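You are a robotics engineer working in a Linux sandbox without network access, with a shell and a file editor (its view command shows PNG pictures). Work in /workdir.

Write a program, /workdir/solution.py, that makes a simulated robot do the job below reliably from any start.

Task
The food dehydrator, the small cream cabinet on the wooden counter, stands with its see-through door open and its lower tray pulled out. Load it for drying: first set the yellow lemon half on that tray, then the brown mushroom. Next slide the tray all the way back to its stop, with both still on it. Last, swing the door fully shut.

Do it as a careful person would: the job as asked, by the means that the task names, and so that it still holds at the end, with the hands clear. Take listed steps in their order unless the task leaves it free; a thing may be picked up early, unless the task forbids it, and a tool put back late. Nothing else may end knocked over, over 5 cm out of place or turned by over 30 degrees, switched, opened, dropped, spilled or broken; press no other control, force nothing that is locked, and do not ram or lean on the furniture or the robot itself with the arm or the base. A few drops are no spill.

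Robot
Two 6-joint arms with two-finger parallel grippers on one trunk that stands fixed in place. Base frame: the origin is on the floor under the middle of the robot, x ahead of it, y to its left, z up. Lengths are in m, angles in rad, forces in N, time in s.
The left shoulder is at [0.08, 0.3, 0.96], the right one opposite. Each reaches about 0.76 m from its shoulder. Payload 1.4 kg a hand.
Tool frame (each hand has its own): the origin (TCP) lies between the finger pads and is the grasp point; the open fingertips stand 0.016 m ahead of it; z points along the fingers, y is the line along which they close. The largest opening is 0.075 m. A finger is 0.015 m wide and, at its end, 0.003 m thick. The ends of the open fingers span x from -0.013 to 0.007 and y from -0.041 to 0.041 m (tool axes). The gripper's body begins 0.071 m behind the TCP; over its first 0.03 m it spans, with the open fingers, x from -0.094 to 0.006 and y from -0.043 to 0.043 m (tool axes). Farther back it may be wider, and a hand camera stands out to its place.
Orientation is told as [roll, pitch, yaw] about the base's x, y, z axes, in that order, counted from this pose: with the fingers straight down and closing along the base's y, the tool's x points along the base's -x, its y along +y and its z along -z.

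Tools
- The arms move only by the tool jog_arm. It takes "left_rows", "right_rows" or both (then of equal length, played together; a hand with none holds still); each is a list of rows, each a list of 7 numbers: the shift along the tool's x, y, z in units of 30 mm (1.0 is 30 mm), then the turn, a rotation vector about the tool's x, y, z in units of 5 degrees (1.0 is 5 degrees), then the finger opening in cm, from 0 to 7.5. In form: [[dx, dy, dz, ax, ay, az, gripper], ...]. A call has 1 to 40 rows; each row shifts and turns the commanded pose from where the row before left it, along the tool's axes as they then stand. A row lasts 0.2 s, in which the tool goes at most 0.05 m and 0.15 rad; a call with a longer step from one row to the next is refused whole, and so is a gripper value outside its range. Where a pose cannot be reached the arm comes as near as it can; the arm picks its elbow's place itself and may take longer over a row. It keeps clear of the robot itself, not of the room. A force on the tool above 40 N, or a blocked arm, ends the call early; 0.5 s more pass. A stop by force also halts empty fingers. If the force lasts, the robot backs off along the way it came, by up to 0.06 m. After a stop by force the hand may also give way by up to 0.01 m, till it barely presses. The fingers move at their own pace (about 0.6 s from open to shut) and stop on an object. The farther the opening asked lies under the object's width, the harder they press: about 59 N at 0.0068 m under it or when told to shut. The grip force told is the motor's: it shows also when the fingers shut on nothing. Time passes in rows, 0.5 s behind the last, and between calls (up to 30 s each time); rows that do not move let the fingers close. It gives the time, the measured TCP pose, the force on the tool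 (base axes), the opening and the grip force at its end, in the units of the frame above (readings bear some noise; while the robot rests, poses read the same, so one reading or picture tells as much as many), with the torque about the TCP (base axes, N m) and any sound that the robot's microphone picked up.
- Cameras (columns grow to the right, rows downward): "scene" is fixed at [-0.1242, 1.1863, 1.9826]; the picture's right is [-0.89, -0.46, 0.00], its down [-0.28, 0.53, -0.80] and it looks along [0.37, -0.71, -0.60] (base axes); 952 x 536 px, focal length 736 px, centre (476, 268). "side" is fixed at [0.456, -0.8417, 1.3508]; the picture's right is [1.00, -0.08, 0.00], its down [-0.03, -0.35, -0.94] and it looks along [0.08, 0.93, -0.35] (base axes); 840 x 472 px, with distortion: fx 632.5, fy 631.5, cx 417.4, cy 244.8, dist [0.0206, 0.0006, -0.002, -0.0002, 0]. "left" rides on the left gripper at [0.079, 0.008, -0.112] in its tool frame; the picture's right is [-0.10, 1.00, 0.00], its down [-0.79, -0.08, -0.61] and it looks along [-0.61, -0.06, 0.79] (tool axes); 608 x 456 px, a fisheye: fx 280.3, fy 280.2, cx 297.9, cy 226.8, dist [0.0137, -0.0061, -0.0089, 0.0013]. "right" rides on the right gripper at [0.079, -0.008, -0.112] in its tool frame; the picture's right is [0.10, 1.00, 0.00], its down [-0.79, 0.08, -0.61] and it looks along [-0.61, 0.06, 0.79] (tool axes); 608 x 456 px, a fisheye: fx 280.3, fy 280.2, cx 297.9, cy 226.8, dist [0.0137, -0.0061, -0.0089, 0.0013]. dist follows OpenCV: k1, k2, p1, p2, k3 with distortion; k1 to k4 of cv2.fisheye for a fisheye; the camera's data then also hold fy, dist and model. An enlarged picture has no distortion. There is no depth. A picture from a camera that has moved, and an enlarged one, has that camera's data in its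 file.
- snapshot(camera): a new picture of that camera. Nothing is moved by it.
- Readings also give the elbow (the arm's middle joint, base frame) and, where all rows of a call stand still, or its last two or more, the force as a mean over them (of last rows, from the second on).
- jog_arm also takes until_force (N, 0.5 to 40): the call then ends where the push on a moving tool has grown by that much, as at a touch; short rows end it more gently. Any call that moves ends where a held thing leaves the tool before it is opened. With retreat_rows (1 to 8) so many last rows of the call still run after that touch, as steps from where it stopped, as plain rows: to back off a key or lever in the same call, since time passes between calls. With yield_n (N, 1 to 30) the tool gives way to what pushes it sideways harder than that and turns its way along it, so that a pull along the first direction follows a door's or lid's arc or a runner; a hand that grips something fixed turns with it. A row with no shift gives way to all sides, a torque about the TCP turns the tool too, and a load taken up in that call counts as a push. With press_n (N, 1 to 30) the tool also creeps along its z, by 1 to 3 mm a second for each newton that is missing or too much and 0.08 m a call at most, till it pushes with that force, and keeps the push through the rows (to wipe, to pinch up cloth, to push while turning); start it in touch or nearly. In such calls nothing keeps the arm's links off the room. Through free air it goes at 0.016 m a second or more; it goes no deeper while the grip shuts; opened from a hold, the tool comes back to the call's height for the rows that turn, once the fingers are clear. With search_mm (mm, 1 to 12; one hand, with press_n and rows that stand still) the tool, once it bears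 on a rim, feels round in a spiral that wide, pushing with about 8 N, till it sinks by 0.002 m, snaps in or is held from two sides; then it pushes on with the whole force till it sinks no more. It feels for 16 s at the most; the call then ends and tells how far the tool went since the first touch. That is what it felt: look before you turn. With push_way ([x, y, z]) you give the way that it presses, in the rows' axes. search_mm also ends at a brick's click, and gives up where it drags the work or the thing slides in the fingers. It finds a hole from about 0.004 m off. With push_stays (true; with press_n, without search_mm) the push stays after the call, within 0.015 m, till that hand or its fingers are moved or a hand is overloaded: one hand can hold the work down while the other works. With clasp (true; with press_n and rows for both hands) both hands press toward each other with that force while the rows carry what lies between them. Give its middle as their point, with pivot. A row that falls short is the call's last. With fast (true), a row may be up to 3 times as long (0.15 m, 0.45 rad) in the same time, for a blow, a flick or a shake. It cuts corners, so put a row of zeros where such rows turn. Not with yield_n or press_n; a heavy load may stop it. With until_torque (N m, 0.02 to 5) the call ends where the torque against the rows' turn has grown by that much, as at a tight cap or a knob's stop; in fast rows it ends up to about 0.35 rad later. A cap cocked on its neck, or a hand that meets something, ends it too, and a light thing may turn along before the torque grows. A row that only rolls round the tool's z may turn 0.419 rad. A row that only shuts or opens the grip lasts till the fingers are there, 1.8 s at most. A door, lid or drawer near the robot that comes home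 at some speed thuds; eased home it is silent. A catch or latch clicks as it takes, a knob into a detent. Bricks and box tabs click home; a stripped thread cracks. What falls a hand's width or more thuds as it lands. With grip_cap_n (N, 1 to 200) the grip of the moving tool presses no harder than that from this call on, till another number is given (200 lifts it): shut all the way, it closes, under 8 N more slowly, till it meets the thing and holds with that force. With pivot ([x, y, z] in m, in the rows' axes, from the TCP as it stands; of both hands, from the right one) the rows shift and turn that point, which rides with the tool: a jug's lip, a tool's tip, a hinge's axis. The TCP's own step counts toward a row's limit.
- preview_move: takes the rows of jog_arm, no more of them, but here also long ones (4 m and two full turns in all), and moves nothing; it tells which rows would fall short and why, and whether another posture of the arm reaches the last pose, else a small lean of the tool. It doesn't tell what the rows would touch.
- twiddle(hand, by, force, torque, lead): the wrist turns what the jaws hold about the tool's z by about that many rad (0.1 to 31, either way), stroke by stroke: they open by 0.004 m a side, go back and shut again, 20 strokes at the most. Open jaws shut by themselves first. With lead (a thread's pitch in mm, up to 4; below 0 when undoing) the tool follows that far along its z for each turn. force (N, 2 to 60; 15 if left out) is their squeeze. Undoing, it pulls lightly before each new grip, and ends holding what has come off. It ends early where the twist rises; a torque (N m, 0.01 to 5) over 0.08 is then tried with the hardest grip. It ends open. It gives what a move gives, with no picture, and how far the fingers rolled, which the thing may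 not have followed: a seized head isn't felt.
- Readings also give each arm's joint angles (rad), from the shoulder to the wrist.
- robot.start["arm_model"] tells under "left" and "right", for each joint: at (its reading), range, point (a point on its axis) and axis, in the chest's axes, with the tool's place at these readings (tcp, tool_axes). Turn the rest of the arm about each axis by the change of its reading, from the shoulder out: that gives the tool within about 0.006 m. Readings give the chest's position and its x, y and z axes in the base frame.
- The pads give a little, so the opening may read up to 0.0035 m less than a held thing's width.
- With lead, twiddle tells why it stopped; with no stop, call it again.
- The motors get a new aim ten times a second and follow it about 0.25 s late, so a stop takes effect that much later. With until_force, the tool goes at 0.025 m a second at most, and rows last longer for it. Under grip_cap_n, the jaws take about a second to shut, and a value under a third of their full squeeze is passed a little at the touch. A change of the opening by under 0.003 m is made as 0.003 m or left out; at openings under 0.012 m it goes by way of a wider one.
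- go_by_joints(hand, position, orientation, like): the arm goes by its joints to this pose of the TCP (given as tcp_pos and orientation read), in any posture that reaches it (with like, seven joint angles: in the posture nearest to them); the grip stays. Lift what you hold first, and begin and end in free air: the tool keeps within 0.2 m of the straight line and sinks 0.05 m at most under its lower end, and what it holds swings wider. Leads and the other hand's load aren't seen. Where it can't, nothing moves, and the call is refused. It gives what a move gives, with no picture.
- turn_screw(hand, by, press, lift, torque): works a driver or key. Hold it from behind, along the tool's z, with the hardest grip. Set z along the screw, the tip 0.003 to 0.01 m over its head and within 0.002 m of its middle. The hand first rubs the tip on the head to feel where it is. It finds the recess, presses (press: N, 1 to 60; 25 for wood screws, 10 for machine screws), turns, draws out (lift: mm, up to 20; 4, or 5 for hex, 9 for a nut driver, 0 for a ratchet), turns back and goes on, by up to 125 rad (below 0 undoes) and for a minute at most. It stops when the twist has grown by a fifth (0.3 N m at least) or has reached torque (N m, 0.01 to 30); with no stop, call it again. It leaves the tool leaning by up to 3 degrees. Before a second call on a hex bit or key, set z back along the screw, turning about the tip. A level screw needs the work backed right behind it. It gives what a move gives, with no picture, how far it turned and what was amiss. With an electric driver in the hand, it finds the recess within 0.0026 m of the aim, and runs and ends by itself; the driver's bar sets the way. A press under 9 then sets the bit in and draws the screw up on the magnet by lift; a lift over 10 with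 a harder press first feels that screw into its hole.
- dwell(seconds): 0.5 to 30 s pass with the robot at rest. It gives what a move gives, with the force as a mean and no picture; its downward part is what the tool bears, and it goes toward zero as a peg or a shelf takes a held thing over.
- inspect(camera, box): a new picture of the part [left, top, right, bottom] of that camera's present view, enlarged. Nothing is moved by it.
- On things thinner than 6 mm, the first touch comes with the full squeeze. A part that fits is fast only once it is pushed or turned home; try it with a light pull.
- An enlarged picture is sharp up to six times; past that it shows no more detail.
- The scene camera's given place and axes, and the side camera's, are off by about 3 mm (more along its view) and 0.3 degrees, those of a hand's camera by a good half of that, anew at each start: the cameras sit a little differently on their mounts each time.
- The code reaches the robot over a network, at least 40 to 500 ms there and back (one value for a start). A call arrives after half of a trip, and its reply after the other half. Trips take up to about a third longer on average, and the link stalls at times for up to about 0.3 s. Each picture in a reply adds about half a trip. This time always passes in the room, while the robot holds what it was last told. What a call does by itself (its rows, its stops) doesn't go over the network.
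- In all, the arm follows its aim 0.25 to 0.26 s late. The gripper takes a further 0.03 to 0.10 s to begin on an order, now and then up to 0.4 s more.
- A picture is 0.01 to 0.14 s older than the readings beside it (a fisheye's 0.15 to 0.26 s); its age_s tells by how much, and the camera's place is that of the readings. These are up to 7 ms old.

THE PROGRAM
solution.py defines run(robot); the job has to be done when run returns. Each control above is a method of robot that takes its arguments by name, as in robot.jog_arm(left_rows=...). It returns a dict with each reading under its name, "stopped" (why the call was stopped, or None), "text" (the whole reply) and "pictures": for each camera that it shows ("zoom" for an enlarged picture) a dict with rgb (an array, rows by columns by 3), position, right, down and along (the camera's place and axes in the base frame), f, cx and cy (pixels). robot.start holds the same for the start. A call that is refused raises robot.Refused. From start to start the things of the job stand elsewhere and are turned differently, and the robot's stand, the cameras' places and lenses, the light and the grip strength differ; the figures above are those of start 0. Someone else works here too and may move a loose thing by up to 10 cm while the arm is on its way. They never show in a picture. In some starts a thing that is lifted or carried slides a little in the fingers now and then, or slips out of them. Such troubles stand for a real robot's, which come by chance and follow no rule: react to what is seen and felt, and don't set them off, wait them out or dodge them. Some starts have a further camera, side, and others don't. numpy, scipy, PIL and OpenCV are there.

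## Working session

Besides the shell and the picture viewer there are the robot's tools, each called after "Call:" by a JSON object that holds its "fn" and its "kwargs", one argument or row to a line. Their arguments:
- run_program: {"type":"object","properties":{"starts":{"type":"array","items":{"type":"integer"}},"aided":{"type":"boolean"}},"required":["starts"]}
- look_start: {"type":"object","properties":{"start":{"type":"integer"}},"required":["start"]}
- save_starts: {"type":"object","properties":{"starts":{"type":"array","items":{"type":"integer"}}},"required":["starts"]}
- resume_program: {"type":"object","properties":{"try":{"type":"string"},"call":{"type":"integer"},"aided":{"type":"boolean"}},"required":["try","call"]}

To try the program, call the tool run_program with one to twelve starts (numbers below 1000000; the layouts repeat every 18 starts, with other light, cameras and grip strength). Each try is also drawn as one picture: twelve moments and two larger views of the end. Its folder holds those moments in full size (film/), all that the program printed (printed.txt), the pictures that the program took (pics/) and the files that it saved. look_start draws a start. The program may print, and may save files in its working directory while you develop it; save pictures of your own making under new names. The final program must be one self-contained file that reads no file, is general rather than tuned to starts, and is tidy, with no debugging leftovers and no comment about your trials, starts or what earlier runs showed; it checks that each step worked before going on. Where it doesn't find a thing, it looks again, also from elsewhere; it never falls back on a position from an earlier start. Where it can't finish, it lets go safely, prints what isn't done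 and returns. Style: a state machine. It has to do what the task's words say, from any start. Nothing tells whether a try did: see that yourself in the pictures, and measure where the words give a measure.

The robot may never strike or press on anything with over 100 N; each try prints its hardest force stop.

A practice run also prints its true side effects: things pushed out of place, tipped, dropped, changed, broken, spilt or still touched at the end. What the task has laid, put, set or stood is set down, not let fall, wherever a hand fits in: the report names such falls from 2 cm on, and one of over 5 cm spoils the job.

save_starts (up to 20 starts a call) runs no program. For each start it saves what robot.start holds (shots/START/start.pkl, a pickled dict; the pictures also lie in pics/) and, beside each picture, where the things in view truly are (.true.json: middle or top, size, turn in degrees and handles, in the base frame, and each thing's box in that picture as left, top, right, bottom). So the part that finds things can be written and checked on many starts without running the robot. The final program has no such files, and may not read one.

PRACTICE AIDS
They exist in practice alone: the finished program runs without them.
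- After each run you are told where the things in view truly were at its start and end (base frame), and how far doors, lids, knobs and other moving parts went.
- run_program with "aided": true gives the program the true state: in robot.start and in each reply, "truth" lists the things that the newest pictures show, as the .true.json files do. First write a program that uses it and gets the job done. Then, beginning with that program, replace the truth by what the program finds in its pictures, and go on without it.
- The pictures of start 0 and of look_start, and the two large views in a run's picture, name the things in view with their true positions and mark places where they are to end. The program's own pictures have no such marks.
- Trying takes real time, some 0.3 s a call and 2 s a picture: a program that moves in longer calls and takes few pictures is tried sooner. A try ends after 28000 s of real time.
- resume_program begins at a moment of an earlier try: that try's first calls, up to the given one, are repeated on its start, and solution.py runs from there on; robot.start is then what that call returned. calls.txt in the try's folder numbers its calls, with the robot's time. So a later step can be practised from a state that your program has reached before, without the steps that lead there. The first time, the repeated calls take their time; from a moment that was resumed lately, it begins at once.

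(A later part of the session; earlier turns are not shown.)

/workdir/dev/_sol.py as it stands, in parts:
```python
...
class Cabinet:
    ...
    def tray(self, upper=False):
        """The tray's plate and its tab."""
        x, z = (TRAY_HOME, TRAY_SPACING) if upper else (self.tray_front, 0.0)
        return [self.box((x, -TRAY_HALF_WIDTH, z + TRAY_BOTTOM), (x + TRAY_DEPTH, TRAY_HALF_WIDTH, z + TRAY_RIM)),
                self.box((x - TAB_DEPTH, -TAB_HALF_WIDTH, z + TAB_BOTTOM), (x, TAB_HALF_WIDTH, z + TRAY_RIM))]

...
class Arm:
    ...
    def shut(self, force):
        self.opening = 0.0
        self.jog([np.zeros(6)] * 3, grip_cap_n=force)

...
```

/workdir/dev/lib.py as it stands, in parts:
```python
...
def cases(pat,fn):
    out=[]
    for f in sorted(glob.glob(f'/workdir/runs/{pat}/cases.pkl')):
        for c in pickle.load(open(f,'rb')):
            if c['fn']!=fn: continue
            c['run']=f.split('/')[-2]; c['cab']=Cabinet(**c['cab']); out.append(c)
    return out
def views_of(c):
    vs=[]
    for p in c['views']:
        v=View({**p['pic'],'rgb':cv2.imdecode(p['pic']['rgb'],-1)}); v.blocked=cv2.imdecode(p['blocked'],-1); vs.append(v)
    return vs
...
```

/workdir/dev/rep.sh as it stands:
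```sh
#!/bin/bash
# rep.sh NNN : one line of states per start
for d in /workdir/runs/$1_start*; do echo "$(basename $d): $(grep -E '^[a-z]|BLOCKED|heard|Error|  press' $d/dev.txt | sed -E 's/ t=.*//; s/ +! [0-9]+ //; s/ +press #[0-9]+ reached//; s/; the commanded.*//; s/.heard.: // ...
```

Call:
{"fn": "run_program", "kwargs": {
  "starts": [1,23,7,8,11,17,0,3],
  "aided": true
}}

```text
start 1: the program crashed; ended at 156 s after 76 calls; force stops 0; side effects: none; picture: runs/014_start1/film.png
truly, at the start (base frame, m): lemon half middle [0.698, -0.176, 0.915], turned 33.0 degrees; lower dehydrator tray mesh top [0.74, -0.02, 0.943], turned -90.0 degrees; mushroom middle [0.59, -0.198, 0.922], turned 121.0 degrees; lower dehydrator tray middle [0.737, -0.02, 0.943], slid to 0.16 (shut 0.0, open 0.17); dehydrator door middle [0.626, 0.161, 1.0], turned to 108.0 degrees (shut 0.0, open 110.0); tumble dryer start button middle [0.551, 0.365, 0.76], slid to -0.0 (shut 0.0, open 0.002); tumble dryer power button middle [0.551, 0.47, 0.76], slid to -0.0 (shut 0.0, open 0.002); empty ginger ale can middle [0.65, -0.343, 0.944], turned -90.0 degrees; empty lemonade can middle [0.66, -0.428, 0.944], turned -90.0 degrees; tumble dryer program dial middle [0.543, 0.625, 0.776], turned to 0.0 degrees (shut 0.0, open 315.0); rechargeable battery middle [0.73, -0.558, 0.907], turned -90.0 degrees
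truly, at the end (base frame, m): lemon half middle [0.85, -0.008, 0.959], turned 17.0 degrees; lower dehydrator tray mesh top [0.9, -0.02, 0.943], turned -90.0 degrees; mushroom middle [0.831, -0.101, 0.966], turned 127.0 degrees; lower dehydrator tray middle [0.897, -0.02, 0.943], slid to 0.0 (shut 0.0, open 0.17); dehydrator door middle [0.626, 0.161, 1.0], turned to 108.0 degrees (shut 0.0, open 110.0); tumble dryer start button middle [0.551, 0.365, 0.76], slid to -0.0 (shut 0.0, open 0.002); empty ginger ale can middle [0.65, -0.343, 0.944], turned -90.0 degrees; tumble dryer power button middle [0.551, 0.47, 0.76], slid to -0.0 (shut 0.0, open 0.002); empty lemonade can middle [0.66, -0.428, 0.944], turned -90.0 degrees; dehydrator dial middle [0.759, -0.11, 1.13], turned to 0.0 degrees (shut 0.0, open 180.0); tumble dryer program dial middle [0.543, 0.625, 0.776], turned to 0.0 degrees (shut 0.0, open 315.0); rechargeable battery middle [0.73, -0.558, 0.907], turned -90.0 degrees
truly, parts that move: lower dehydrator tray slides from 0 (shut) to 170 (open) mm: 160 at the start, -0 to 160 on the way, 0 at the end; dehydrator door turns from 0 (shut) to 110 (open) degrees: 108 at the start, 108 to 108 on the way, 108 at the end; tumble dryer start button slides from 0 (shut) to 2 (open) mm: -0 at the start, -0 to -0 on the way, -0 at the end; tumble dryer power button slides from 0 (shut) to 2 (open) mm: -0 at the start, -0 to -0 on the way, -0 at the end; tumble dryer program dial turns from 0 (shut) to 315 (open) degrees: 0 at the start, 0 to 0 on the way, 0 at the end; dehydrator dial turns from 0 (shut) to 180 (open) degrees: 0 at the start, 0 to 0 on the way, 0 at the end; upper dehydrator tray slides from 0 (shut) to 170 (open) mm: 0 at the start, 0 to 0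 on the way, 0 at the end; clothes peg jaw turns from 0 (shut) to 14 (open) degrees: -0 at the start, -0 to -0 on the way, -0 at the end
Traceback (most recent call last):
  File "solution.py", line 1684, in run
    try: job.run()
         ~~~~~~~^^
  File "solution.py", line 1331, in run
    state = state()
  File "solution.py", line 1680, in g
    try: return f()
                ~^^
  File "solution.py", line 1438, in survey
    found = [find_food(views, self.cabinet, kind) for kind in FOOD]
             ~~~~~~~~~^^^^^^^^^^^^^^^^^^^^^^^^^^^
  File "solution.py", line 1634, in g
    r=f(*a,**k); _say('   ',name,f'#{len(_LOG)-1}',show(r,*a,**k)); return r
  File "solution.py", line 851, in find_food
    food, _ = fit_food(views, Food.resting(kind, spots[spot], axes[lie]), [0.005, 0.005, 0.001], solids)
              ~~~~~~~~^^^^^^^^^^^^^^^^^^^^^^^^^^^^^^^^^^^^^^^^^^^^^^^^^^^^^^^^^^^^^^^^^^^^^^^^^^^^^^^^^^
  File "solution.py", line 825, in fit_food
    x, _, share = fit_edges(shape_of, views, np.diag(spread), (7, 5, 3, 2, 2))
                  ~~~~~~~~~^^^^^^^^^^^^^^^^^^^^^^^^^^^^^^^^^^^^^^^^^^^^^^^^^^^
  File "solution.py", line 515, in fit_edges
    offset, quality = view.nearest_edges(uv, normal, width)
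                      ~~~~~~~~~~~~~~~~~~^^^^^^^^^^^^^^^^^^^
  File "solution.py", line 389, in nearest_edges
    profile = self.contrast(line, normal[:, None])
  File "solution.py", line 360, in contrast
    dx, dy = (cv2.remap(s, grid, None, cv2.INTER_LINEAR).reshape(-1, 3)[:uv.size // 2].reshape(uv.shape[:-1] + (3,))
    ^^^^^^
  File "solution.py", line 360, in <genexpr>
    dx, dy = (cv2.remap(s, grid, None, cv2.INTER_LINEAR).reshape(-1, 3)[:uv.size // 2].reshape(uv.shape[:-1] + (3,))
              ~~~~~~~~~^^^^^^^^^^^^^^^^^^^^^^^^^^^^^^^^^
cv2.error: OpenCV(4.12.0) /io/opencv/modules/imgproc/src/imgwarp.cpp:1703: error: (-215:Assertion failed) !_map1.empty() in function 'remap'

start 23: the program crashed; ended at 166 s after 78 calls; force stops 0; side effects: none; picture: runs/014_start23/film.png
truly, at the start (base frame, m): lemon half middle [0.616, -0.079, 0.915], turned 55.0 degrees; lower dehydrator tray mesh top [0.69, 0.13, 0.943], turned -90.0 degrees; mushroom middle [0.568, -0.248, 0.922], turned 50.0 degrees; lower dehydrator tray middle [0.687, 0.13, 0.943], slid to 0.16 (shut 0.0, open 0.17); dehydrator door middle [0.576, 0.311, 1.0], turned to 108.0 degrees (shut 0.0, open 110.0); empty ginger ale can middle [0.6, -0.335, 0.944], turned -90.0 degrees; empty lemonade can middle [0.61, -0.42, 0.944], turned -90.0 degrees; tumble dryer start button middle [0.501, 0.515, 0.76], slid to -0.0 (shut 0.0, open 0.002); rechargeable battery middle [0.68, -0.55, 0.907], turned -90.0 degrees; tumble dryer power button middle [0.501, 0.62, 0.76], slid to -0.0 (shut 0.0, open 0.002); rechargeable battery middle [0.692, -0.59, 0.907], turned -81.0 degrees; rechargeable battery middle [0.68, -0.63, 0.907], turned -72.0 degrees
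truly, at the end (base frame, m): lemon half middle [0.811, 0.133, 0.959], turned 73.0 degrees; mushroom middle [0.826, 0.059, 0.967], turned 92.0 degrees; lower dehydrator tray middle [0.859, 0.136, 0.943], slid to 0.0 (shut 0.0, open 0.17); dehydrator door middle [0.582, 0.31, 1.0], turned to 108.8 degrees (shut 0.0, open 110.0); empty ginger ale can middle [0.6, -0.335, 0.944], turned -90.0 degrees; tumble dryer start button middle [0.501, 0.515, 0.76], slid to -0.0 (shut 0.0, open 0.002); dehydrator dial middle [0.724, 0.042, 1.13], turned to 0.0 degrees (shut 0.0, open 180.0); empty lemonade can middle [0.61, -0.42, 0.944], turned -90.0 degrees; tumble dryer power button middle [0.501, 0.62, 0.76], slid to -0.0 (shut 0.0, open 0.002)
truly, parts that move: lower dehydrator tray slides from 0 (shut) to 170 (open) mm: 160 at the start, -0 to 160 on the way, 0 at the end; dehydrator door turns from 0 (shut) to 110 (open) degrees: 108 at the start, 108 to 108.8 on the way, 108.8 at the end; tumble dryer start button slides from 0 (shut) to 2 (open) mm: -0 at the start, -0 to -0 on the way, -0 at the end; tumble dryer power button slides from 0 (shut) to 2 (open) mm: -0 at the start, -0 to -0 on the way, -0 at the end; dehydrator dial turns from 0 (shut) to 180 (open) degrees: 0 at the start, 0 to 0 on the way, 0 at the end; upper dehydrator tray slides from 0 (shut) to 170 (open) mm: 0 at the start, 0 to 0 on the way, 0 at the end; charger switch turns from -7 (shut) to 7 (open) degrees: -7 at the start, -7 to -7 on the way, -7 at the end; left charger contact slides from 0 (shut) to 7 (open) mm: -0 at the start, -0 to -0 on the way, -0 at the end
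Traceback (most recent call last):
  File "solution.py", line 1684, in run
    try: job.run()
         ~~~~~~~^^
  File "solution.py", line 1331, in run
    state = state()
  File "solution.py", line 1680, in g
    try: return f()
                ~^^
  File "solution.py", line 1438, in survey
    found = [find_food(views, self.cabinet, kind) for kind in FOOD]
             ~~~~~~~~~^^^^^^^^^^^^^^^^^^^^^^^^^^^
  File "solution.py", line 1634, in g
    r=f(*a,**k); _say('   ',name,f'#{len(_LOG)-1}',show(r,*a,**k)); return r
  File "solution.py", line 851, in find_food
    food, _ = fit_food(views, Food.resting(kind, spots[spot], axes[lie]), [0.005, 0.005, 0.001], solids)
              ~~~~~~~~^^^^^^^^^^^^^^^^^^^^^^^^^^^^^^^^^^^^^^^^^^^^^^^^^^^^^^^^^^^^^^^^^^^^^^^^^^^^^^^^^^
  File "solution.py", line 825, in fit_food
    x, _, share = fit_edges(shape_of, views, np.diag(spread), (7, 5, 3, 2, 2))
                  ~~~~~~~~~^^^^^^^^^^^^^^^^^^^^^^^^^^^^^^^^^^^^^^^^^^^^^^^^^^^
  File "solution.py", line 515, in fit_edges
    offset, quality = view.nearest_edges(uv, normal, width)
                      ~~~~~~~~~~~~~~~~~~^^^^^^^^^^^^^^^^^^^
  File "solution.py", line 389, in nearest_edges
    profile = self.contrast(line, normal[:, None])
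  File "solution.py", line 360, in contrast
    dx, dy = (cv2.remap(s, grid, None, cv2.INTER_LINEAR).reshape(-1, 3)[:uv.size // 2].reshape(uv.shape[:-1] + (3,))
    ^^^^^^
  File "solution.py", line 360, in <genexpr>
    dx, dy = (cv2.remap(s, grid, None, cv2.INTER_LINEAR).reshape(-1, 3)[:uv.size // 2].reshape(uv.shape[:-1] + (3,))
              ~~~~~~~~~^^^^^^^^^^^^^^^^^^^^^^^^^^^^^^^^^
cv2.error: OpenCV(4.12.0) /io/opencv/modules/imgproc/src/imgwarp.cpp:1703: error: (-215:Assertion failed) !_map1.empty() in function 'remap'

start 7: the program crashed; ended at 124 s after 51 calls; force stops 0; side effects: none; picture: runs/014_start7/film.png
truly, at the start (base frame, m): lemon half middle [0.628, -0.33, 0.915], turned 144.0 degrees; lower dehydrator tray mesh top [0.69, -0.07, 0.943], turned -90.0 degrees; mushroom middle [0.531, -0.491, 0.922], turned 59.0 degrees; lower dehydrator tray middle [0.687, -0.07, 0.943], slid to 0.16 (shut 0.0, open 0.17); dehydrator door middle [0.576, 0.111, 1.0], turned to 108.0 degrees (shut 0.0, open 110.0); tumble dryer start button middle [0.501, 0.315, 0.76], slid to -0.0 (shut 0.0, open 0.002); tumble dryer power button middle [0.501, 0.42, 0.76], slid to -0.0 (shut 0.0, open 0.002); tumble dryer program dial middle [0.493, 0.575, 0.776], turned to 0.0 degrees (shut 0.0, open 315.0); empty ginger ale can middle [0.6, -0.6, 0.944], turned -90.0 degrees; dehydrator dial middle [0.709, -0.16, 1.13], turned to 0.0 degrees (shut 0.0, open 180.0); empty lemonade can middle [0.61, -0.685, 0.944], turned -90.0 degrees
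truly, at the end (base frame, m): lemon half middle [0.641, -0.022, 0.959], turned 173.0 degrees; lower dehydrator tray mesh top [0.69, -0.07, 0.943], turned -90.0 degrees; mushroom middle [0.667, -0.105, 0.964], turned 97.0 degrees; lower dehydrator tray middle [0.687, -0.07, 0.943], slid to 0.16 (shut 0.0, open 0.17); dehydrator door middle [0.576, 0.111, 1.0], turned to 108.0 degrees (shut 0.0, open 110.0); tumble dryer start button middle [0.501, 0.315, 0.76], slid to -0.0 (shut 0.0, open 0.002); tumble dryer power button middle [0.501, 0.42, 0.76], slid to -0.0 (shut 0.0, open 0.002); tumble dryer program dial middle [0.493, 0.575, 0.776], turned to 0.0 degrees (shut 0.0, open 315.0); dehydrator dial middle [0.709, -0.16, 1.13], turned to 0.0 degrees (shut 0.0, open 180.0); empty ginger ale can middle [0.6, -0.6, 0.944], turned -90.0 degrees; empty lemonade can middle [0.61, -0.685, 0.944], turned -90.0 degrees
truly, parts that move: lower dehydrator tray slides from 0 (shut) to 170 (open) mm: 160 at the start, 160 to 160 on the way, 160 at the end; dehydrator door turns from 0 (shut) to 110 (open) degrees: 108 at the start, 108 to 108 on the way, 108 at the end; tumble dryer start button slides from 0 (shut) to 2 (open) mm: -0 at the start, -0 to -0 on the way, -0 at the end; tumble dryer power button slides from 0 (shut) to 2 (open) mm: -0 at the start, -0 to -0 on the way, -0 at the end; tumble dryer program dial turns from 0 (shut) to 315 (open) degrees: 0 at the start, 0 to 0 on the way, 0 at the end; dehydrator dial turns from 0 (shut) to 180 (open) degrees: 0 at the start, 0 to 0 on the way, 0 at the end; upper dehydrator tray slides from 0 (shut) to 170 (open) mm: 0 at the start, 0 to 0 on the way, 0 at the end; clothes peg jaw turns from 0 (shut) to 14 (open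) degrees: -0 at the start, -0 to -0 on the way, -0 at the end
Traceback (most recent call last):
  File "solution.py", line 1684, in run
    try: job.run()
         ~~~~~~~^^
  File "solution.py", line 1331, in run
    state = state()
  File "solution.py", line 1680, in g
    try: return f()
                ~^^
  File "solution.py", line 1438, in survey
    found = [find_food(views, self.cabinet, kind) for kind in FOOD]
             ~~~~~~~~~^^^^^^^^^^^^^^^^^^^^^^^^^^^
  File "solution.py", line 1634, in g
    r=f(*a,**k); _say('   ',name,f'#{len(_LOG)-1}',show(r,*a,**k)); return r
  File "solution.py", line 851, in find_food
    food, _ = fit_food(views, Food.resting(kind, spots[spot], axes[lie]), [0.005, 0.005, 0.001], solids)
              ~~~~~~~~^^^^^^^^^^^^^^^^^^^^^^^^^^^^^^^^^^^^^^^^^^^^^^^^^^^^^^^^^^^^^^^^^^^^^^^^^^^^^^^^^^
  File "solution.py", line 825, in fit_food
    x, _, share = fit_edges(shape_of, views, np.diag(spread), (7, 5, 3, 2, 2))
                  ~~~~~~~~~^^^^^^^^^^^^^^^^^^^^^^^^^^^^^^^^^^^^^^^^^^^^^^^^^^^
  File "solution.py", line 515, in fit_edges
    offset, quality = view.nearest_edges(uv, normal, width)
                      ~~~~~~~~~~~~~~~~~~^^^^^^^^^^^^^^^^^^^
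  File "solution.py", line 389, in nearest_edges
    profile = self.contrast(line, normal[:, None])
  File "solution.py", line 360, in contrast
    dx, dy = (cv2.remap(s, grid, None, cv2.INTER_LINEAR).reshape(-1, 3)[:uv.size // 2].reshape(uv.shape[:-1] + (3,))
    ^^^^^^
  File "solution.py", line 360, in <genexpr>
    dx, dy = (cv2.remap(s, grid, None, cv2.INTER_LINEAR).reshape(-1, 3)[:uv.size // 2].reshape(uv.shape[:-1] + (3,))
              ~~~~~~~~~^^^^^^^^^^^^^^^^^^^^^^^^^^^^^^^^^
cv2.error: OpenCV(4.12.0) /io/opencv/modules/imgproc/src/imgwarp.cpp:1703: error: (-215:Assertion failed) !_map1.empty() in function 'remap'

start 8: the program ran to its end; ended at 368 s after 119 calls; force stops 0; side effects: none; picture: runs/014_start8/film.png
truly, at the start (base frame, m): lemon half middle [0.58, -0.085, 0.915], turned -12.0 degrees; lower dehydrator tray mesh top [0.69, -0.02, 0.943], turned -90.0 degrees; mushroom middle [0.531, -0.296, 0.922], turned -106.0 degrees; lower dehydrator tray middle [0.687, -0.02, 0.943], slid to 0.16 (shut 0.0, open 0.17); dehydrator door middle [0.576, 0.161, 1.0], turned to 108.0 degrees (shut 0.0, open 110.0); tumble dryer start button middle [0.501, 0.365, 0.76], slid to -0.0 (shut 0.0, open 0.002); empty ginger ale can middle [0.545, -0.385, 0.944], turned -90.0 degrees; tumble dryer power button middle [0.501, 0.47, 0.76], slid to -0.0 (shut 0.0, open 0.002); empty lemonade can middle [0.555, -0.47, 0.944], turned -90.0 degrees; tumble dryer program dial middle [0.493, 0.625, 0.776], turned to 0.0 degrees (shut 0.0, open 315.0); rechargeable battery middle [0.625, -0.6, 0.907], turned -90.0 degrees; rechargeable battery middle [0.637, -0.64, 0.907], turned -81.0 degrees; dehydrator dial middle [0.709, -0.11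, 1.13], turned to 0.0 degrees (shut 0.0, open 180.0); rechargeable battery middle [0.625, -0.68, 0.907], turned -72.0 degrees
truly, at the end (base frame, m): lemon half middle [0.58, -0.085, 0.915], turned -12.0 degrees; lower dehydrator tray mesh top [0.69, -0.02, 0.943], turned -90.0 degrees; mushroom middle [0.531, -0.296, 0.922], turned -106.0 degrees; lower dehydrator tray middle [0.687, -0.02, 0.943], slid to 0.16 (shut 0.0, open 0.17); dehydrator door middle [0.576, 0.161, 1.0], turned to 108.0 degrees (shut 0.0, open 110.0); empty ginger ale can middle [0.545, -0.385, 0.944], turned -90.0 degrees; empty lemonade can middle [0.555, -0.47, 0.944], turned -90.0 degrees; dehydrator dial middle [0.709, -0.11, 1.13], turned to 0.0 degrees (shut 0.0, open 180.0); tumble dryer start button middle [0.501, 0.365, 0.76], slid to -0.0 (shut 0.0, open 0.002); rechargeable battery middle [0.625, -0.6, 0.907], turned -90.0 degrees; tumble dryer power button middle [0.501, 0.47, 0.76], slid to -0.0 (shut 0.0, open 0.002); rechargeable battery middle [0.637, -0.64, 0.907], turned -81.0 degrees
truly, parts that move: lower dehydrator tray slides from 0 (shut) to 170 (open) mm: 160 at the start, 160 to 160 on the way, 160 at the end; dehydrator door turns from 0 (shut) to 110 (open) degrees: 108 at the start, 108 to 108 on the way, 108 at the end; tumble dryer start button slides from 0 (shut) to 2 (open) mm: -0 at the start, -0 to -0 on the way, -0 at the end; tumble dryer power button slides from 0 (shut) to 2 (open) mm: -0 at the start, -0 to -0 on the way, -0 at the end; tumble dryer program dial turns from 0 (shut) to 315 (open) degrees: 0 at the start, 0 to 0 on the way, 0 at the end; dehydrator dial turns from 0 (shut) to 180 (open) degrees: 0 at the start, 0 to 0 on the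 way, 0 at the end; upper dehydrator tray slides from 0 (shut) to 170 (open) mm: 0 at the start, 0 to 0 on the way, 0 at the end
Not done: lemon half on the tray, mushroom on the tray, tray slid in, door shut

start 11: the program crashed; ended at 169 s after 75 calls; force stops 0; side effects: none; picture: runs/014_start11/film.png
truly, at the start (base frame, m): lemon half middle [0.5, -0.08, 0.915], turned 65.0 degrees; lower dehydrator tray mesh top [0.64, -0.02, 0.943], turned -90.0 degrees; mushroom middle [0.587, -0.176, 0.922], turned 76.0 degrees; lower dehydrator tray middle [0.637, -0.02, 0.943], slid to 0.16 (shut 0.0, open 0.17); dehydrator door middle [0.526, 0.161, 1.0], turned to 108.0 degrees (shut 0.0, open 110.0); tumble dryer start button middle [0.451, 0.365, 0.76], slid to -0.0 (shut 0.0, open 0.002); empty ginger ale can middle [0.55, -0.279, 0.944], turned -90.0 degrees; empty lemonade can middle [0.56, -0.364, 0.944], turned -90.0 degrees; tumble dryer power button middle [0.451, 0.47, 0.76], slid to -0.0 (shut 0.0, open 0.002); rechargeable battery middle [0.63, -0.494, 0.907], turned -90.0 degrees; rechargeable battery middle [0.642, -0.534, 0.907], turned -81.0 degrees; tumble dryer program dial middle [0.443, 0.625, 0.776], turned to 0.0 degrees (shut 0.0, open 315.0); rechargeable battery middle [0.63, -0.574, 0.907], turned -72.0 degrees; rechargeable battery middle [0.642, -0.614, 0.907], turned -63.0 degrees; dehydrator dial middle [0.659, -0.11, 1.13], turned to 0.0 degrees (shut 0.0, open 180.0); empty tonic can middle [0.54, -0.694, 0.944], turned 0.0 degrees
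truly, at the end (base frame, m): lemon half middle [0.77, 0.026, 0.959], turned 70.0 degrees; lower dehydrator tray mesh top [0.8, -0.02, 0.943], turned -90.0 degrees; mushroom middle [0.812, -0.116, 0.965], turned 80.0 degrees; lower dehydrator tray middle [0.797, -0.02, 0.943], slid to 0.0 (shut 0.0, open 0.17); dehydrator door middle [0.526, 0.161, 1.0], turned to 108.0 degrees (shut 0.0, open 110.0); tumble dryer start button middle [0.451, 0.365, 0.76], slid to -0.0 (shut 0.0, open 0.002); tumble dryer power button middle [0.451, 0.47, 0.76], slid to -0.0 (shut 0.0, open 0.002); empty ginger ale can middle [0.55, -0.279, 0.944], turned -90.0 degrees; empty lemonade can middle [0.56, -0.364, 0.944], turned -90.0 degrees; dehydrator dial middle [0.659, -0.11, 1.13], turned to 0.0 degrees (shut 0.0, open 180.0); tumble dryer program dial middle [0.443, 0.625, 0.776], turned to 0.0 degrees (shut 0.0, open 315.0); rechargeable battery middle [0.63, -0.494, 0.907], turned -90.0 degrees; rechargeable battery middle [0.642, -0.534, 0.907], turned -81.0 degrees; rechargeable battery middle [0.63, -0.574, 0.907], turned -72.0 degrees
truly, parts that move: lower dehydrator tray slides from 0 (shut) to 170 (open) mm: 160 at the start, -0 to 160 on the way, 0 at the end; dehydrator door turns from 0 (shut) to 110 (open) degrees: 108 at the start, 108 to 108 on the way, 108 at the end; tumble dryer start button slides from 0 (shut) to 2 (open) mm: -0 at the start, -0 to -0 on the way, -0 at the end; tumble dryer power button slides from 0 (shut) to 2 (open) mm: -0 at the start, -0 to -0 on the way, -0 at the end; tumble dryer program dial turns from 0 (shut) to 315 (open) degrees: 0 at the start, 0 to 0 on the way, 0 at the end; dehydrator dial turns from 0 (shut) to 180 (open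) degrees: 0 at the start, 0 to 0 on the way, 0 at the end; upper dehydrator tray slides from 0 (shut) to 170 (open) mm: 0 at the start, 0 to 0 on the way, 0 at the end; clothes peg jaw turns from 0 (shut) to 14 (open) degrees: -0 at the start, -0 to -0 on the way, -0 at the end
Traceback (most recent call last):
  File "solution.py", line 1684, in run
    try: job.run()
         ~~~~~~~^^
  File "solution.py", line 1331, in run
    state = state()
  File "solution.py", line 1680, in g
    try: return f()
                ~^^
  File "solution.py", line 1438, in survey
    found = [find_food(views, self.cabinet, kind) for kind in FOOD]
             ~~~~~~~~~^^^^^^^^^^^^^^^^^^^^^^^^^^^
  File "solution.py", line 1634, in g
    r=f(*a,**k); _say('   ',name,f'#{len(_LOG)-1}',show(r,*a,**k)); return r
  File "solution.py", line 851, in find_food
    food, _ = fit_food(views, Food.resting(kind, spots[spot], axes[lie]), [0.005, 0.005, 0.001], solids)
              ~~~~~~~~^^^^^^^^^^^^^^^^^^^^^^^^^^^^^^^^^^^^^^^^^^^^^^^^^^^^^^^^^^^^^^^^^^^^^^^^^^^^^^^^^^
  File "solution.py", line 825, in fit_food
    x, _, share = fit_edges(shape_of, views, np.diag(spread), (7, 5, 3, 2, 2))
                  ~~~~~~~~~^^^^^^^^^^^^^^^^^^^^^^^^^^^^^^^^^^^^^^^^^^^^^^^^^^^
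  File "solution.py", line 515, in fit_edges
    offset, quality = view.nearest_edges(uv, normal, width)
                      ~~~~~~~~~~~~~~~~~~^^^^^^^^^^^^^^^^^^^
  File "solution.py", line 389, in nearest_edges
    profile = self.contrast(line, normal[:, None])
  File "solution.py", line 360, in contrast
    dx, dy = (cv2.remap(s, grid, None, cv2.INTER_LINEAR).reshape(-1, 3)[:uv.size // 2].reshape(uv.shape[:-1] + (3,))
    ^^^^^^
  File "solution.py", line 360, in <genexpr>
    dx, dy = (cv2.remap(s, grid, None, cv2.INTER_LINEAR).reshape(-1, 3)[:uv.size // 2].reshape(uv.shape[:-1] + (3,))
              ~~~~~~~~~^^^^^^^^^^^^^^^^^^^^^^^^^^^^^^^^^
cv2.error: OpenCV(4.12.0) /io/opencv/modules/imgproc/src/imgwarp.cpp:1703: error: (-215:Assertion failed) !_map1.empty() in function 'remap'

start 17: the program crashed; ended at 215 s after 97 calls; force stops 0; side effects: none; picture: runs/014_start17/film.png
truly, at the start (base frame, m): lemon half middle [0.64, -0.279, 0.915], turned -176.0 degrees; lower dehydrator tray mesh top [0.69, -0.02, 0.943], turned -90.0 degrees; mushroom middle [0.681, -0.519, 0.922], turned -163.0 degrees; lower dehydrator tray middle [0.687, -0.02, 0.943], slid to 0.16 (shut 0.0, open 0.17); dehydrator door middle [0.576, 0.161, 1.0], turned to 108.0 degrees (shut 0.0, open 110.0); tumble dryer start button middle [0.501, 0.365, 0.76], slid to -0.0 (shut 0.0, open 0.002); tumble dryer power button middle [0.501, 0.47, 0.76], slid to -0.0 (shut 0.0, open 0.002); empty ginger ale can middle [0.6, -0.553, 0.944], turned -90.0 degrees; tumble dryer program dial middle [0.493, 0.625, 0.776], turned to 0.0 degrees (shut 0.0, open 315.0); empty lemonade can middle [0.61, -0.638, 0.944], turned -90.0 degrees; dehydrator dial middle [0.709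, -0.11, 1.13], turned to 0.0 degrees (shut 0.0, open 180.0)
truly, at the end (base frame, m): lemon half middle [0.818, -0.079, 0.959], turned -174.0 degrees; lower dehydrator tray mesh top [0.85, -0.02, 0.943], turned -90.0 degrees; mushroom middle [0.8, 0.029, 0.966], turned -77.0 degrees; lower dehydrator tray middle [0.847, -0.02, 0.943], slid to 0.0 (shut 0.0, open 0.17); dehydrator door middle [0.576, 0.161, 1.0], turned to 108.0 degrees (shut 0.0, open 110.0); tumble dryer start button middle [0.501, 0.365, 0.76], slid to -0.0 (shut 0.0, open 0.002); tumble dryer power button middle [0.501, 0.47, 0.76], slid to -0.0 (shut 0.0, open 0.002); dehydrator dial middle [0.709, -0.11, 1.13], turned to 0.0 degrees (shut 0.0, open 180.0); empty ginger ale can middle [0.6, -0.553, 0.944], turned -90.0 degrees; tumble dryer program dial middle [0.493, 0.625, 0.776], turned to 0.0 degrees (shut 0.0, open 315.0); empty lemonade can middle [0.61, -0.638, 0.944], turned -90.0 degrees
truly, parts that move: lower dehydrator tray slides from 0 (shut) to 170 (open) mm: 160 at the start, -0 to 160 on the way, 0 at the end; dehydrator door turns from 0 (shut) to 110 (open) degrees: 108 at the start, 108 to 108 on the way, 108 at the end; tumble dryer start button slides from 0 (shut) to 2 (open) mm: -0 at the start, -0 to -0 on the way, -0 at the end; tumble dryer power button slides from 0 (shut) to 2 (open) mm: -0 at the start, -0 to -0 on the way, -0 at the end; tumble dryer program dial turns from 0 (shut) to 315 (open) degrees: 0 at the start, 0 to 0 on the way, 0 at the end; dehydrator dial turns from 0 (shut) to 180 (open) degrees: 0 at the start, 0 to 0 on the way, 0 at the end; upper dehydrator tray slides from 0 (shut) to 170 (open) mm: 0 at the start, 0 to 0 on the way,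 0 at the end; can crusher lever turns from 0 (shut) to 104 (open) degrees: -0 at the start, -0 to -0 on the way, -0 at the end
Traceback (most recent call last):
  File "solution.py", line 1684, in run
    try: job.run()
         ~~~~~~~^^
  File "solution.py", line 1331, in run
    state = state()
  File "solution.py", line 1680, in g
    try: return f()
                ~^^
  File "solution.py", line 1438, in survey
    found = [find_food(views, self.cabinet, kind) for kind in FOOD]
             ~~~~~~~~~^^^^^^^^^^^^^^^^^^^^^^^^^^^
  File "solution.py", line 1634, in g
    r=f(*a,**k); _say('   ',name,f'#{len(_LOG)-1}',show(r,*a,**k)); return r
  File "solution.py", line 851, in find_food
    food, _ = fit_food(views, Food.resting(kind, spots[spot], axes[lie]), [0.005, 0.005, 0.001], solids)
              ~~~~~~~~^^^^^^^^^^^^^^^^^^^^^^^^^^^^^^^^^^^^^^^^^^^^^^^^^^^^^^^^^^^^^^^^^^^^^^^^^^^^^^^^^^
  File "solution.py", line 825, in fit_food
    x, _, share = fit_edges(shape_of, views, np.diag(spread), (7, 5, 3, 2, 2))
                  ~~~~~~~~~^^^^^^^^^^^^^^^^^^^^^^^^^^^^^^^^^^^^^^^^^^^^^^^^^^^
  File "solution.py", line 515, in fit_edges
    offset, quality = view.nearest_edges(uv, normal, width)
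                      ~~~~~~~~~~~~~~~~~~^^^^^^^^^^^^^^^^^^^
  File "solution.py", line 389, in nearest_edges
    profile = self.contrast(line, normal[:, None])
  File "solution.py", line 360, in contrast
    dx, dy = (cv2.remap(s, grid, None, cv2.INTER_LINEAR).reshape(-1, 3)[:uv.size // 2].reshape(uv.shape[:-1] + (3,))
    ^^^^^^
  File "solution.py", line 360, in <genexpr>
    dx, dy = (cv2.remap(s, grid, None, cv2.INTER_LINEAR).reshape(-1, 3)[:uv.size // 2].reshape(uv.shape[:-1] + (3,))
              ~~~~~~~~~^^^^^^^^^^^^^^^^^^^^^^^^^^^^^^^^^
cv2.error: OpenCV(4.12.0) /io/opencv/modules/imgproc/src/imgwarp.cpp:1703: error: (-215:Assertion failed) !_map1.empty() in function 'remap'

start 0: the program crashed; ended at 281 s after 122 calls; force stops 0; side effects: none; picture: runs/014_start0/film.png
truly, at the start (base frame, m): lemon half middle [0.588, -0.134, 0.915], turned -30.0 degrees; lower dehydrator tray mesh top [0.69, 0.03, 0.943], turned -90.0 degrees; mushroom middle [0.684, -0.282, 0.922], turned -33.0 degrees; lower dehydrator tray middle [0.687, 0.03, 0.943], slid to 0.16 (shut 0.0, open 0.17); dehydrator door middle [0.576, 0.211, 1.0], turned to 108.0 degrees (shut 0.0, open 110.0); empty ginger ale can middle [0.6, -0.396, 0.944], turned -90.0 degrees; tumble dryer start button middle [0.501, 0.415, 0.76], slid to -0.0 (shut 0.0, open 0.002); empty lemonade can middle [0.61, -0.481, 0.944], turned -90.0 degrees; tumble dryer power button middle [0.501, 0.52, 0.76], slid to -0.0 (shut 0.0, open 0.002); rechargeable battery middle [0.68, -0.611, 0.907], turned -90.0 degrees; tumble dryer program dial middle [0.493, 0.675, 0.776], turned to 0.0 degrees (shut 0.0, open 315.0)
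truly, at the end (base frame, m): lemon half middle [0.802, 0.044, 0.959], turned -18.0 degrees; lower dehydrator tray mesh top [0.85, 0.03, 0.943], turned -90.0 degrees; mushroom middle [0.791, -0.065, 0.964], turned -13.0 degrees; lower dehydrator tray middle [0.847, 0.03, 0.943], slid to 0.0 (shut 0.0, open 0.17); dehydrator door middle [0.576, 0.211, 1.0], turned to 108.0 degrees (shut 0.0, open 110.0); tumble dryer start button middle [0.501, 0.415, 0.76], slid to -0.0 (shut 0.0, open 0.002); empty ginger ale can middle [0.6, -0.396, 0.944], turned -90.0 degrees; tumble dryer power button middle [0.501, 0.52, 0.76], slid to -0.0 (shut 0.0, open 0.002); dehydrator dial middle [0.709, -0.06, 1.13], turned to 0.0 degrees (shut 0.0, open 180.0); empty lemonade can middle [0.61, -0.481, 0.944], turned -90.0 degrees; tumble dryer program dial middle [0.493, 0.675, 0.776], turned to 0.0 degrees (shut 0.0, open 315.0)
truly, parts that move: lower dehydrator tray slides from 0 (shut) to 170 (open) mm: 160 at the start, -0 to 160 on the way, 0 at the end; dehydrator door turns from 0 (shut) to 110 (open) degrees: 108 at the start, 108 to 108 on the way, 108 at the end; tumble dryer start button slides from 0 (shut) to 2 (open) mm: -0 at the start, -0 to -0 on the way, -0 at the end; tumble dryer power button slides from 0 (shut) to 2 (open) mm: -0 at the start, -0 to -0 on the way, -0 at the end; tumble dryer program dial turns from 0 (shut) to 315 (open) degrees: 0 at the start, 0 to 0 on the way, 0 at the end; dehydrator dial turns from 0 (shut) to 180 (open) degrees: 0 at the start, 0 to 0 on the way, 0 at the end; upper dehydrator tray slides from 0 (shut) to 170 (open) mm: 0 at the start, 0 to 0 on the way, 0 at the end; clothes peg jaw turns from 0 (shut) to 14 (open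) degrees: -0 at the start, -0 to -0 on the way, -0 at the end
the right arm: stopped in row 5 (right hand): the held thing left the tool; the commanded pose is now the measured one
the right arm: stopped in row 15 (right hand): the held thing left the tool; the commanded pose is now the measured one
Traceback (most recent call last):
  File "solution.py", line 1684, in run
    try: job.run()
         ~~~~~~~^^
  File "solution.py", line 1331, in run
    state = state()
  File "solution.py", line 1680, in g
    try: return f()
                ~^^
  File "solution.py", line 1438, in survey
    found = [find_food(views, self.cabinet, kind) for kind in FOOD]
             ~~~~~~~~~^^^^^^^^^^^^^^^^^^^^^^^^^^^
  File "solution.py", line 1634, in g
    r=f(*a,**k); _say('   ',name,f'#{len(_LOG)-1}',show(r,*a,**k)); return r
  File "solution.py", line 851, in find_food
    food, _ = fit_food(views, Food.resting(kind, spots[spot], axes[lie]), [0.005, 0.005, 0.001], solids)
              ~~~~~~~~^^^^^^^^^^^^^^^^^^^^^^^^^^^^^^^^^^^^^^^^^^^^^^^^^^^^^^^^^^^^^^^^^^^^^^^^^^^^^^^^^^
  File "solution.py", line 825, in fit_food
    x, _, share = fit_edges(shape_of, views, np.diag(spread), (7, 5, 3, 2, 2))
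                  ~~~~~~~~~^^^^^^^^^^^^^^^^^^^^^^^^^^^^^^^^^^^^^^^^^^^^^^^^^^^
  File "solution.py", line 515, in fit_edges
    offset, quality = view.nearest_edges(uv, normal, width)
                      ~~~~~~~~~~~~~~~~~~^^^^^^^^^^^^^^^^^^^
  File "solution.py", line 389, in nearest_edges
    profile = self.contrast(line, normal[:, None])
  File "solution.py", line 360, in contrast
    dx, dy = (cv2.remap(s, grid, None, cv2.INTER_LINEAR).reshape(-1, 3)[:uv.size // 2].reshape(uv.shape[:-1] + (3,))
    ^^^^^^
  File "solution.py", line 360, in <genexpr>
    dx, dy = (cv2.remap(s, grid, None, cv2.INTER_LINEAR).reshape(-1, 3)[:uv.size // 2].reshape(uv.shape[:-1] + (3,))
              ~~~~~~~~~^^^^^^^^^^^^^^^^^^^^^^^^^^^^^^^^^
cv2.error: OpenCV(4.12.0) /io/opencv/modules/imgproc/src/imgwarp.cpp:1703: error: (-215:Assertion failed) !_map1.empty() in function 'remap'

start 3: the program crashed; ended at 182 s after 81 calls; force stops 0; side effects: none; picture: runs/014_start3/film.png
truly, at the start (base frame, m): lemon half middle [0.551, -0.16, 0.915], turned -25.0 degrees; lower dehydrator tray mesh top [0.69, -0.02, 0.943], turned -90.0 degrees; mushroom middle [0.526, -0.287, 0.922], turned 159.0 degrees; lower dehydrator tray middle [0.687, -0.02, 0.943], slid to 0.16 (shut 0.0, open 0.17); dehydrator door middle [0.576, 0.161, 1.0], turned to 108.0 degrees (shut 0.0, open 110.0); tumble dryer start button middle [0.501, 0.365, 0.76], slid to -0.0 (shut 0.0, open 0.002); empty ginger ale can middle [0.6, -0.347, 0.944], turned -90.0 degrees; tumble dryer power button middle [0.501, 0.47, 0.76], slid to -0.0 (shut 0.0, open 0.002); empty lemonade can middle [0.61, -0.432, 0.944], turned -90.0 degrees; tumble dryer program dial middle [0.493, 0.625, 0.776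], turned to 0.0 degrees (shut 0.0, open 315.0); rechargeable battery middle [0.68, -0.562, 0.907], turned -90.0 degrees; rechargeable battery middle [0.692, -0.602, 0.907], turned -81.0 degrees; dehydrator dial middle [0.709, -0.11, 1.13], turned to 0.0 degrees (shut 0.0, open 180.0); rechargeable battery middle [0.68, -0.642, 0.907], turned -72.0 degrees
truly, at the end (base frame, m): lemon half middle [0.823, 0.015, 0.959], turned -11.0 degrees; mushroom middle [0.811, -0.057, 0.967], turned -166.0 degrees; lower dehydrator tray middle [0.856, -0.019, 0.943], slid to 0.0 (shut 0.0, open 0.17); dehydrator door middle [0.581, 0.155, 1.0], turned to 108.0 degrees (shut 0.0, open 110.0); tumble dryer start button middle [0.501, 0.365, 0.76], slid to -0.0 (shut 0.0, open 0.002); empty ginger ale can middle [0.6, -0.347, 0.944], turned -90.0 degrees; tumble dryer power button middle [0.501, 0.47, 0.76], slid to -0.0 (shut 0.0, open 0.002); empty lemonade can middle [0.61, -0.432, 0.944], turned -90.0 degrees; dehydrator dial middle [0.721, -0.112, 1.13], turned to 0.0 degrees (shut 0.0, open 180.0); tumble dryer program dial middle [0.493, 0.625, 0.776], turned to 0.0 degrees (shut 0.0, open 315.0); rechargeable battery middle [0.68, -0.562, 0.907], turned -90.0 degrees; rechargeable battery middle [0.692, -0.602, 0.907], turned -81.0 degrees
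truly, parts that move: lower dehydrator tray slides from 0 (shut) to 170 (open) mm: 160 at the start, -0 to 160 on the way, 0 at the end; dehydrator door turns from 0 (shut) to 110 (open) degrees: 108 at the start, 108 to 108 on the way, 108 at the end; tumble dryer start button slides from 0 (shut) to 2 (open) mm: -0 at the start, -0 to -0 on the way, -0 at the end; tumble dryer power button slides from 0 (shut) to 2 (open) mm: -0 at the start, -0 to -0 on the way, -0 at the end; tumble dryer program dial turns from 0 (shut) to 315 (open) degrees: 0 at the start, 0 to 0 on the way, 0 at the end; dehydrator dial turns from 0 (shut) to 180 (open) degrees: 0 at the start, 0 to 0 on the way, 0 at the end; upper dehydrator tray slides from 0 (shut) to 170 (open) mm: 0 at the start, 0 to 0 on the way, 0 at the end; clothes peg jaw turns from 0 (shut) to 14 (open) degrees: -0 at the start, -0 to -0 on the way, -0 at the end
Traceback (most recent call last):
  File "solution.py", line 1684, in run
    try: job.run()
         ~~~~~~~^^
  File "solution.py", line 1331, in run
    state = state()
  File "solution.py", line 1680, in g
    try: return f()
                ~^^
  File "solution.py", line 1438, in survey
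    found = [find_food(views, self.cabinet, kind) for kind in FOOD]
             ~~~~~~~~~^^^^^^^^^^^^^^^^^^^^^^^^^^^
  File "solution.py", line 1634, in g
    r=f(*a,**k); _say('   ',name,f'#{len(_LOG)-1}',show(r,*a,**k)); return r
  File "solution.py", line 851, in find_food
    food, _ = fit_food(views, Food.resting(kind, spots[spot], axes[lie]), [0.005, 0.005, 0.001], solids)
              ~~~~~~~~^^^^^^^^^^^^^^^^^^^^^^^^^^^^^^^^^^^^^^^^^^^^^^^^^^^^^^^^^^^^^^^^^^^^^^^^^^^^^^^^^^
  File "solution.py", line 825, in fit_food
    x, _, share = fit_edges(shape_of, views, np.diag(spread), (7, 5, 3, 2, 2))
                  ~~~~~~~~~^^^^^^^^^^^^^^^^^^^^^^^^^^^^^^^^^^^^^^^^^^^^^^^^^^^
  File "solution.py", line 515, in fit_edges
    offset, quality = view.nearest_edges(uv, normal, width)
                      ~~~~~~~~~~~~~~~~~~^^^^^^^^^^^^^^^^^^^
  File "solution.py", line 389, in nearest_edges
    profile = self.contrast(line, normal[:, None])
  File "solution.py", line 360, in contrast
    dx, dy = (cv2.remap(s, grid, None, cv2.INTER_LINEAR).reshape(-1, 3)[:uv.size // 2].reshape(uv.shape[:-1] + (3,))
    ^^^^^^
  File "solution.py", line 360, in <genexpr>
    dx, dy = (cv2.remap(s, grid, None, cv2.INTER_LINEAR).reshape(-1, 3)[:uv.size // 2].reshape(uv.shape[:-1] + (3,))
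              ~~~~~~~~~^^^^^^^^^^^^^^^^^^^^^^^^^^^^^^^^^
cv2.error: OpenCV(4.12.0) /io/opencv/modules/imgproc/src/imgwarp.cpp:1703: error: (-215:Assertion failed) !_map1.empty() in function 'remap'
```

```bash
cd /workdir/dev
./rep.sh 014 | cut -c1-330; for s in 23 3 1 11 17 0; do echo == $s; sed -n '/^push_tray/,/^survey/p' ../runs/014_start$s/dev.txt | grep -E "follow|heard" | tail -n +5 | sed -E 's/.* at \[ *([-0-9.]+) .*miss \[ *([-0-9.]+) +([-0-9.]+) +([-0-9.]+) *\] F \[ *([-0-9.]+).*/\1(\2,\3,\4)F\5/; s/ +! [0-9]+ .*: //' | tr '\n' ' '; echo; done
```

```text
014_start0: locate survey approach close_in take carry    BLOCKED the right arm: stopped in row 5 (right hand): the held thing left the tool recover survey approach close_in take carry    BLOCKED the right arm: stopped in row 15 (right hand): the held thing left the tool recover PICK PICK survey push_tray {'thud'}  -1.6 survey c
014_start1: locate PICK PICK survey push_tray {'thud'}  -0.2 survey cv2.error: OpenCV(4.12.0) /io/opencv/modules/imgproc/src/imgwarp.cpp:1703: error: (-215:As end 155.2 
014_start11: locate PICK PICK survey push_tray  4.3 survey cv2.error: OpenCV(4.12.0) /io/opencv/modules/imgproc/src/imgwarp.cpp:1703: error: (-215:As end 167.1 
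014_start17: locate survey approach close_in PICK PICK survey push_tray {'thud'}  2.0 survey cv2.error: OpenCV(4.12.0) /io/opencv/modules/imgproc/src/imgwarp.cpp:1703: error: (-215:As end 213.2 
014_start23: locate PICK PICK survey push_tray  10.5 survey cv2.error: OpenCV(4.12.0) /io/opencv/modules/imgproc/src/imgwarp.cpp:1703: error: (-215:As end 164.6 
014_start3: locate PICK PICK survey push_tray  14.9 survey cv2.error: OpenCV(4.12.0) /io/opencv/modules/imgproc/src/imgwarp.cpp:1703: error: (-215:As end 179.6 
014_start7: locate PICK PICK survey cv2.error: OpenCV(4.12.0) /io/opencv/modules/imgproc/src/imgwarp.cpp:1703: error: (-215:As end 122.5 
014_start8: locate survey approach close_in survey approach close_in survey approach close_in survey approach close_in survey approach close_in survey approach close_in survey approach close_in survey approach close_in survey approach close_in survey approach close_in survey approach close_in survey approach close_in survey appr
== 23
-97.1(-1.1,-0.6,0.9)F-9.9 -52.(-1.,-0.5,0.9)F-11.8 -6.3(-0.3,-1.,1.6)F-12.2 -3.3(0.7,0.8,1.1)F-11.4 -0.7(0.4,0.2,1.2)F-11.5 1.1(-0.9,-0.1,1.1)F-15.8 1.4(-3.5,-0.4,1.2)F-21.4 2.3(-5.7,-0.3,1.4)F-19. 4.5(-6.5,-0.1,1.7)F-17.5 10.7(-3.3,1.7,3.)F-6.9 13.6(-3.4,2.3,3.1)F-5.2 13.6(-6.4,2.3,3.1)F-5.1 14.2(-8.8,2.1,3.)F-4.5 14.5(-11.5,2.1,2.7)F-4.6 -53.5(2.6,-1.2,-11.9)F6.7 -55.9(0.1,-0.3,-2.6)F2.4 
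== 3
-146.8(-7.,10.6,2.6)F-8.6 -101.2(-6.4,3.8,0.6)F-10.3 -55.5(-5.6,-0.1,3.)F-10.8 -12.2(-7.3,1.4,2.1)F-11.1 -9.1(-6.2,0.1,0.9)F-2.6 -5.3(-5.3,-9.1,-12.5)F-7. -3.7(-6.7,-9.1,-13.1)F-10.6 0.1(-5.9,-8.3,-14.2)F-10.3 2.(-7.1,-8.1,-14.3)F-11. 4.6(-7.5,-7.6,-15.3)F-12.4 5.9(-9.1,-6.9,-16.5)F-14.6 7.3(-10.8,-6.2,-17.9)F-15.5 8.8(-12.2,-5.2,-19.7)F-13.6 9.5(-14.6,-5.2,-20.6)F-26.1 14.4(-12.7,-5.7,-20.8)F-25.6 17.3(-12.7,-6.,-20.2)F-15.2 20.1(-13.,-6.,-20.1)F-15.9 -216.2(-1.2,-13.1,-10.4)F5.2 -216.(-1.1,0.6,1.7)F1. 
== 1
-95.4(-1.3,0.1,-0.2)F-7.6 -50.(-0.9,0.,-0.)F-8.8 -4.5(-0.4,-0.2,0.7)F-11.6 -2.7(-0.7,-0.1,0.8)F-11.2 -0.4(-1.3,0.1,0.4)F-11.6 'thud'} 4.3(0.4,0.1,0.3)F-12. 4.8(-2.1,0.,0.5)F-14.4 5.2(-4.7,-0.1,0.6)F-19.2 5.7(-7.2,-0.2,0.8)F-20.6 -53.7(0.3,-0.6,-4.9)F6.9 
== 11
-100.4(-5.,1.1,3.1)F-8.7 -55.1(-4.6,1.7,2.9)F-9.5 -8.8(-3.3,0.2,2.4)F-8.3 -6.6(-3.2,0.5,2.3)F-9.7 -2.3(-1.8,1.2,1.7)F-9.2 1.(-1.6,1.2,2.2)F-4.4 3.3(-2.3,1.9,1.8)F-9.8 6.3(-2.2,1.1,1.8)F-11.1 8.1(-3.5,0.9,1.5)F-11.7 8.8(-5.8,0.6,1.3)F-20.5 8.8(-8.7,3.1,1.4)F-17.9 -55.1(0.4,-5.8,-14.9)F5. -55.5(-0.1,-0.8,-0.)F0.6 
== 17
-101.2(-5.5,0.2,-0.1)F-7.9 -55.7(-5.,-0.1,3.6)F-7.7 -9.8(-4.1,-0.3,3.2)F-12.4 -7.3(-3.6,-0.3,3.)F-11. -3.6(-2.9,-0.2,2.7)F-10. 0.1(-2.2,0.1,2.6)F-10.1 2.8(-2.4,-0.1,2.8)F-9.9 'thud'} 5.2(-3.1,0.,2.8)F-12.5 5.5(-5.8,-0.2,2.9)F-13.8 6.(-8.3,-0.3,2.6)F-21.8 6.2(-11.,-0.2,2.9)F-16.6 -55.(0.7,-1.6,-7.)F6. 
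== 0
-148.1(-7.9,12.3,4.3)F-9. -103.9(-8.7,11.6,3.7)F-9.5 -60.7(-10.5,10.,3.1)F-10.4 -17.3(-12.,8.,2.6)F-10.3 -16.5(-13.3,5.8,2.8)F-6. -14.2(-14.,2.7,1.5)F-7.2 -10.5(-13.2,2.3,1.7)F-11.6 -7.8(-13.5,2.2,1.8)F-11.7 -4.4(-13.1,1.9,1.7)F-9.1 -1.6(-13.3,1.6,1.8)F-11.7 'thud'} 1.7(-13.,1.7,1.8)F-12.3 2.1(-15.6,1.7,1.8)F-16.9 2.5(-18.2,1.7,1.9)F-20.7 3.1(-20.6,1.7,1.8)F-23.4 -55.6(-0.1,-37.8,-18.7)F4.7 -56.7(-1.4,-0.7,5.2)F-4.4 
```

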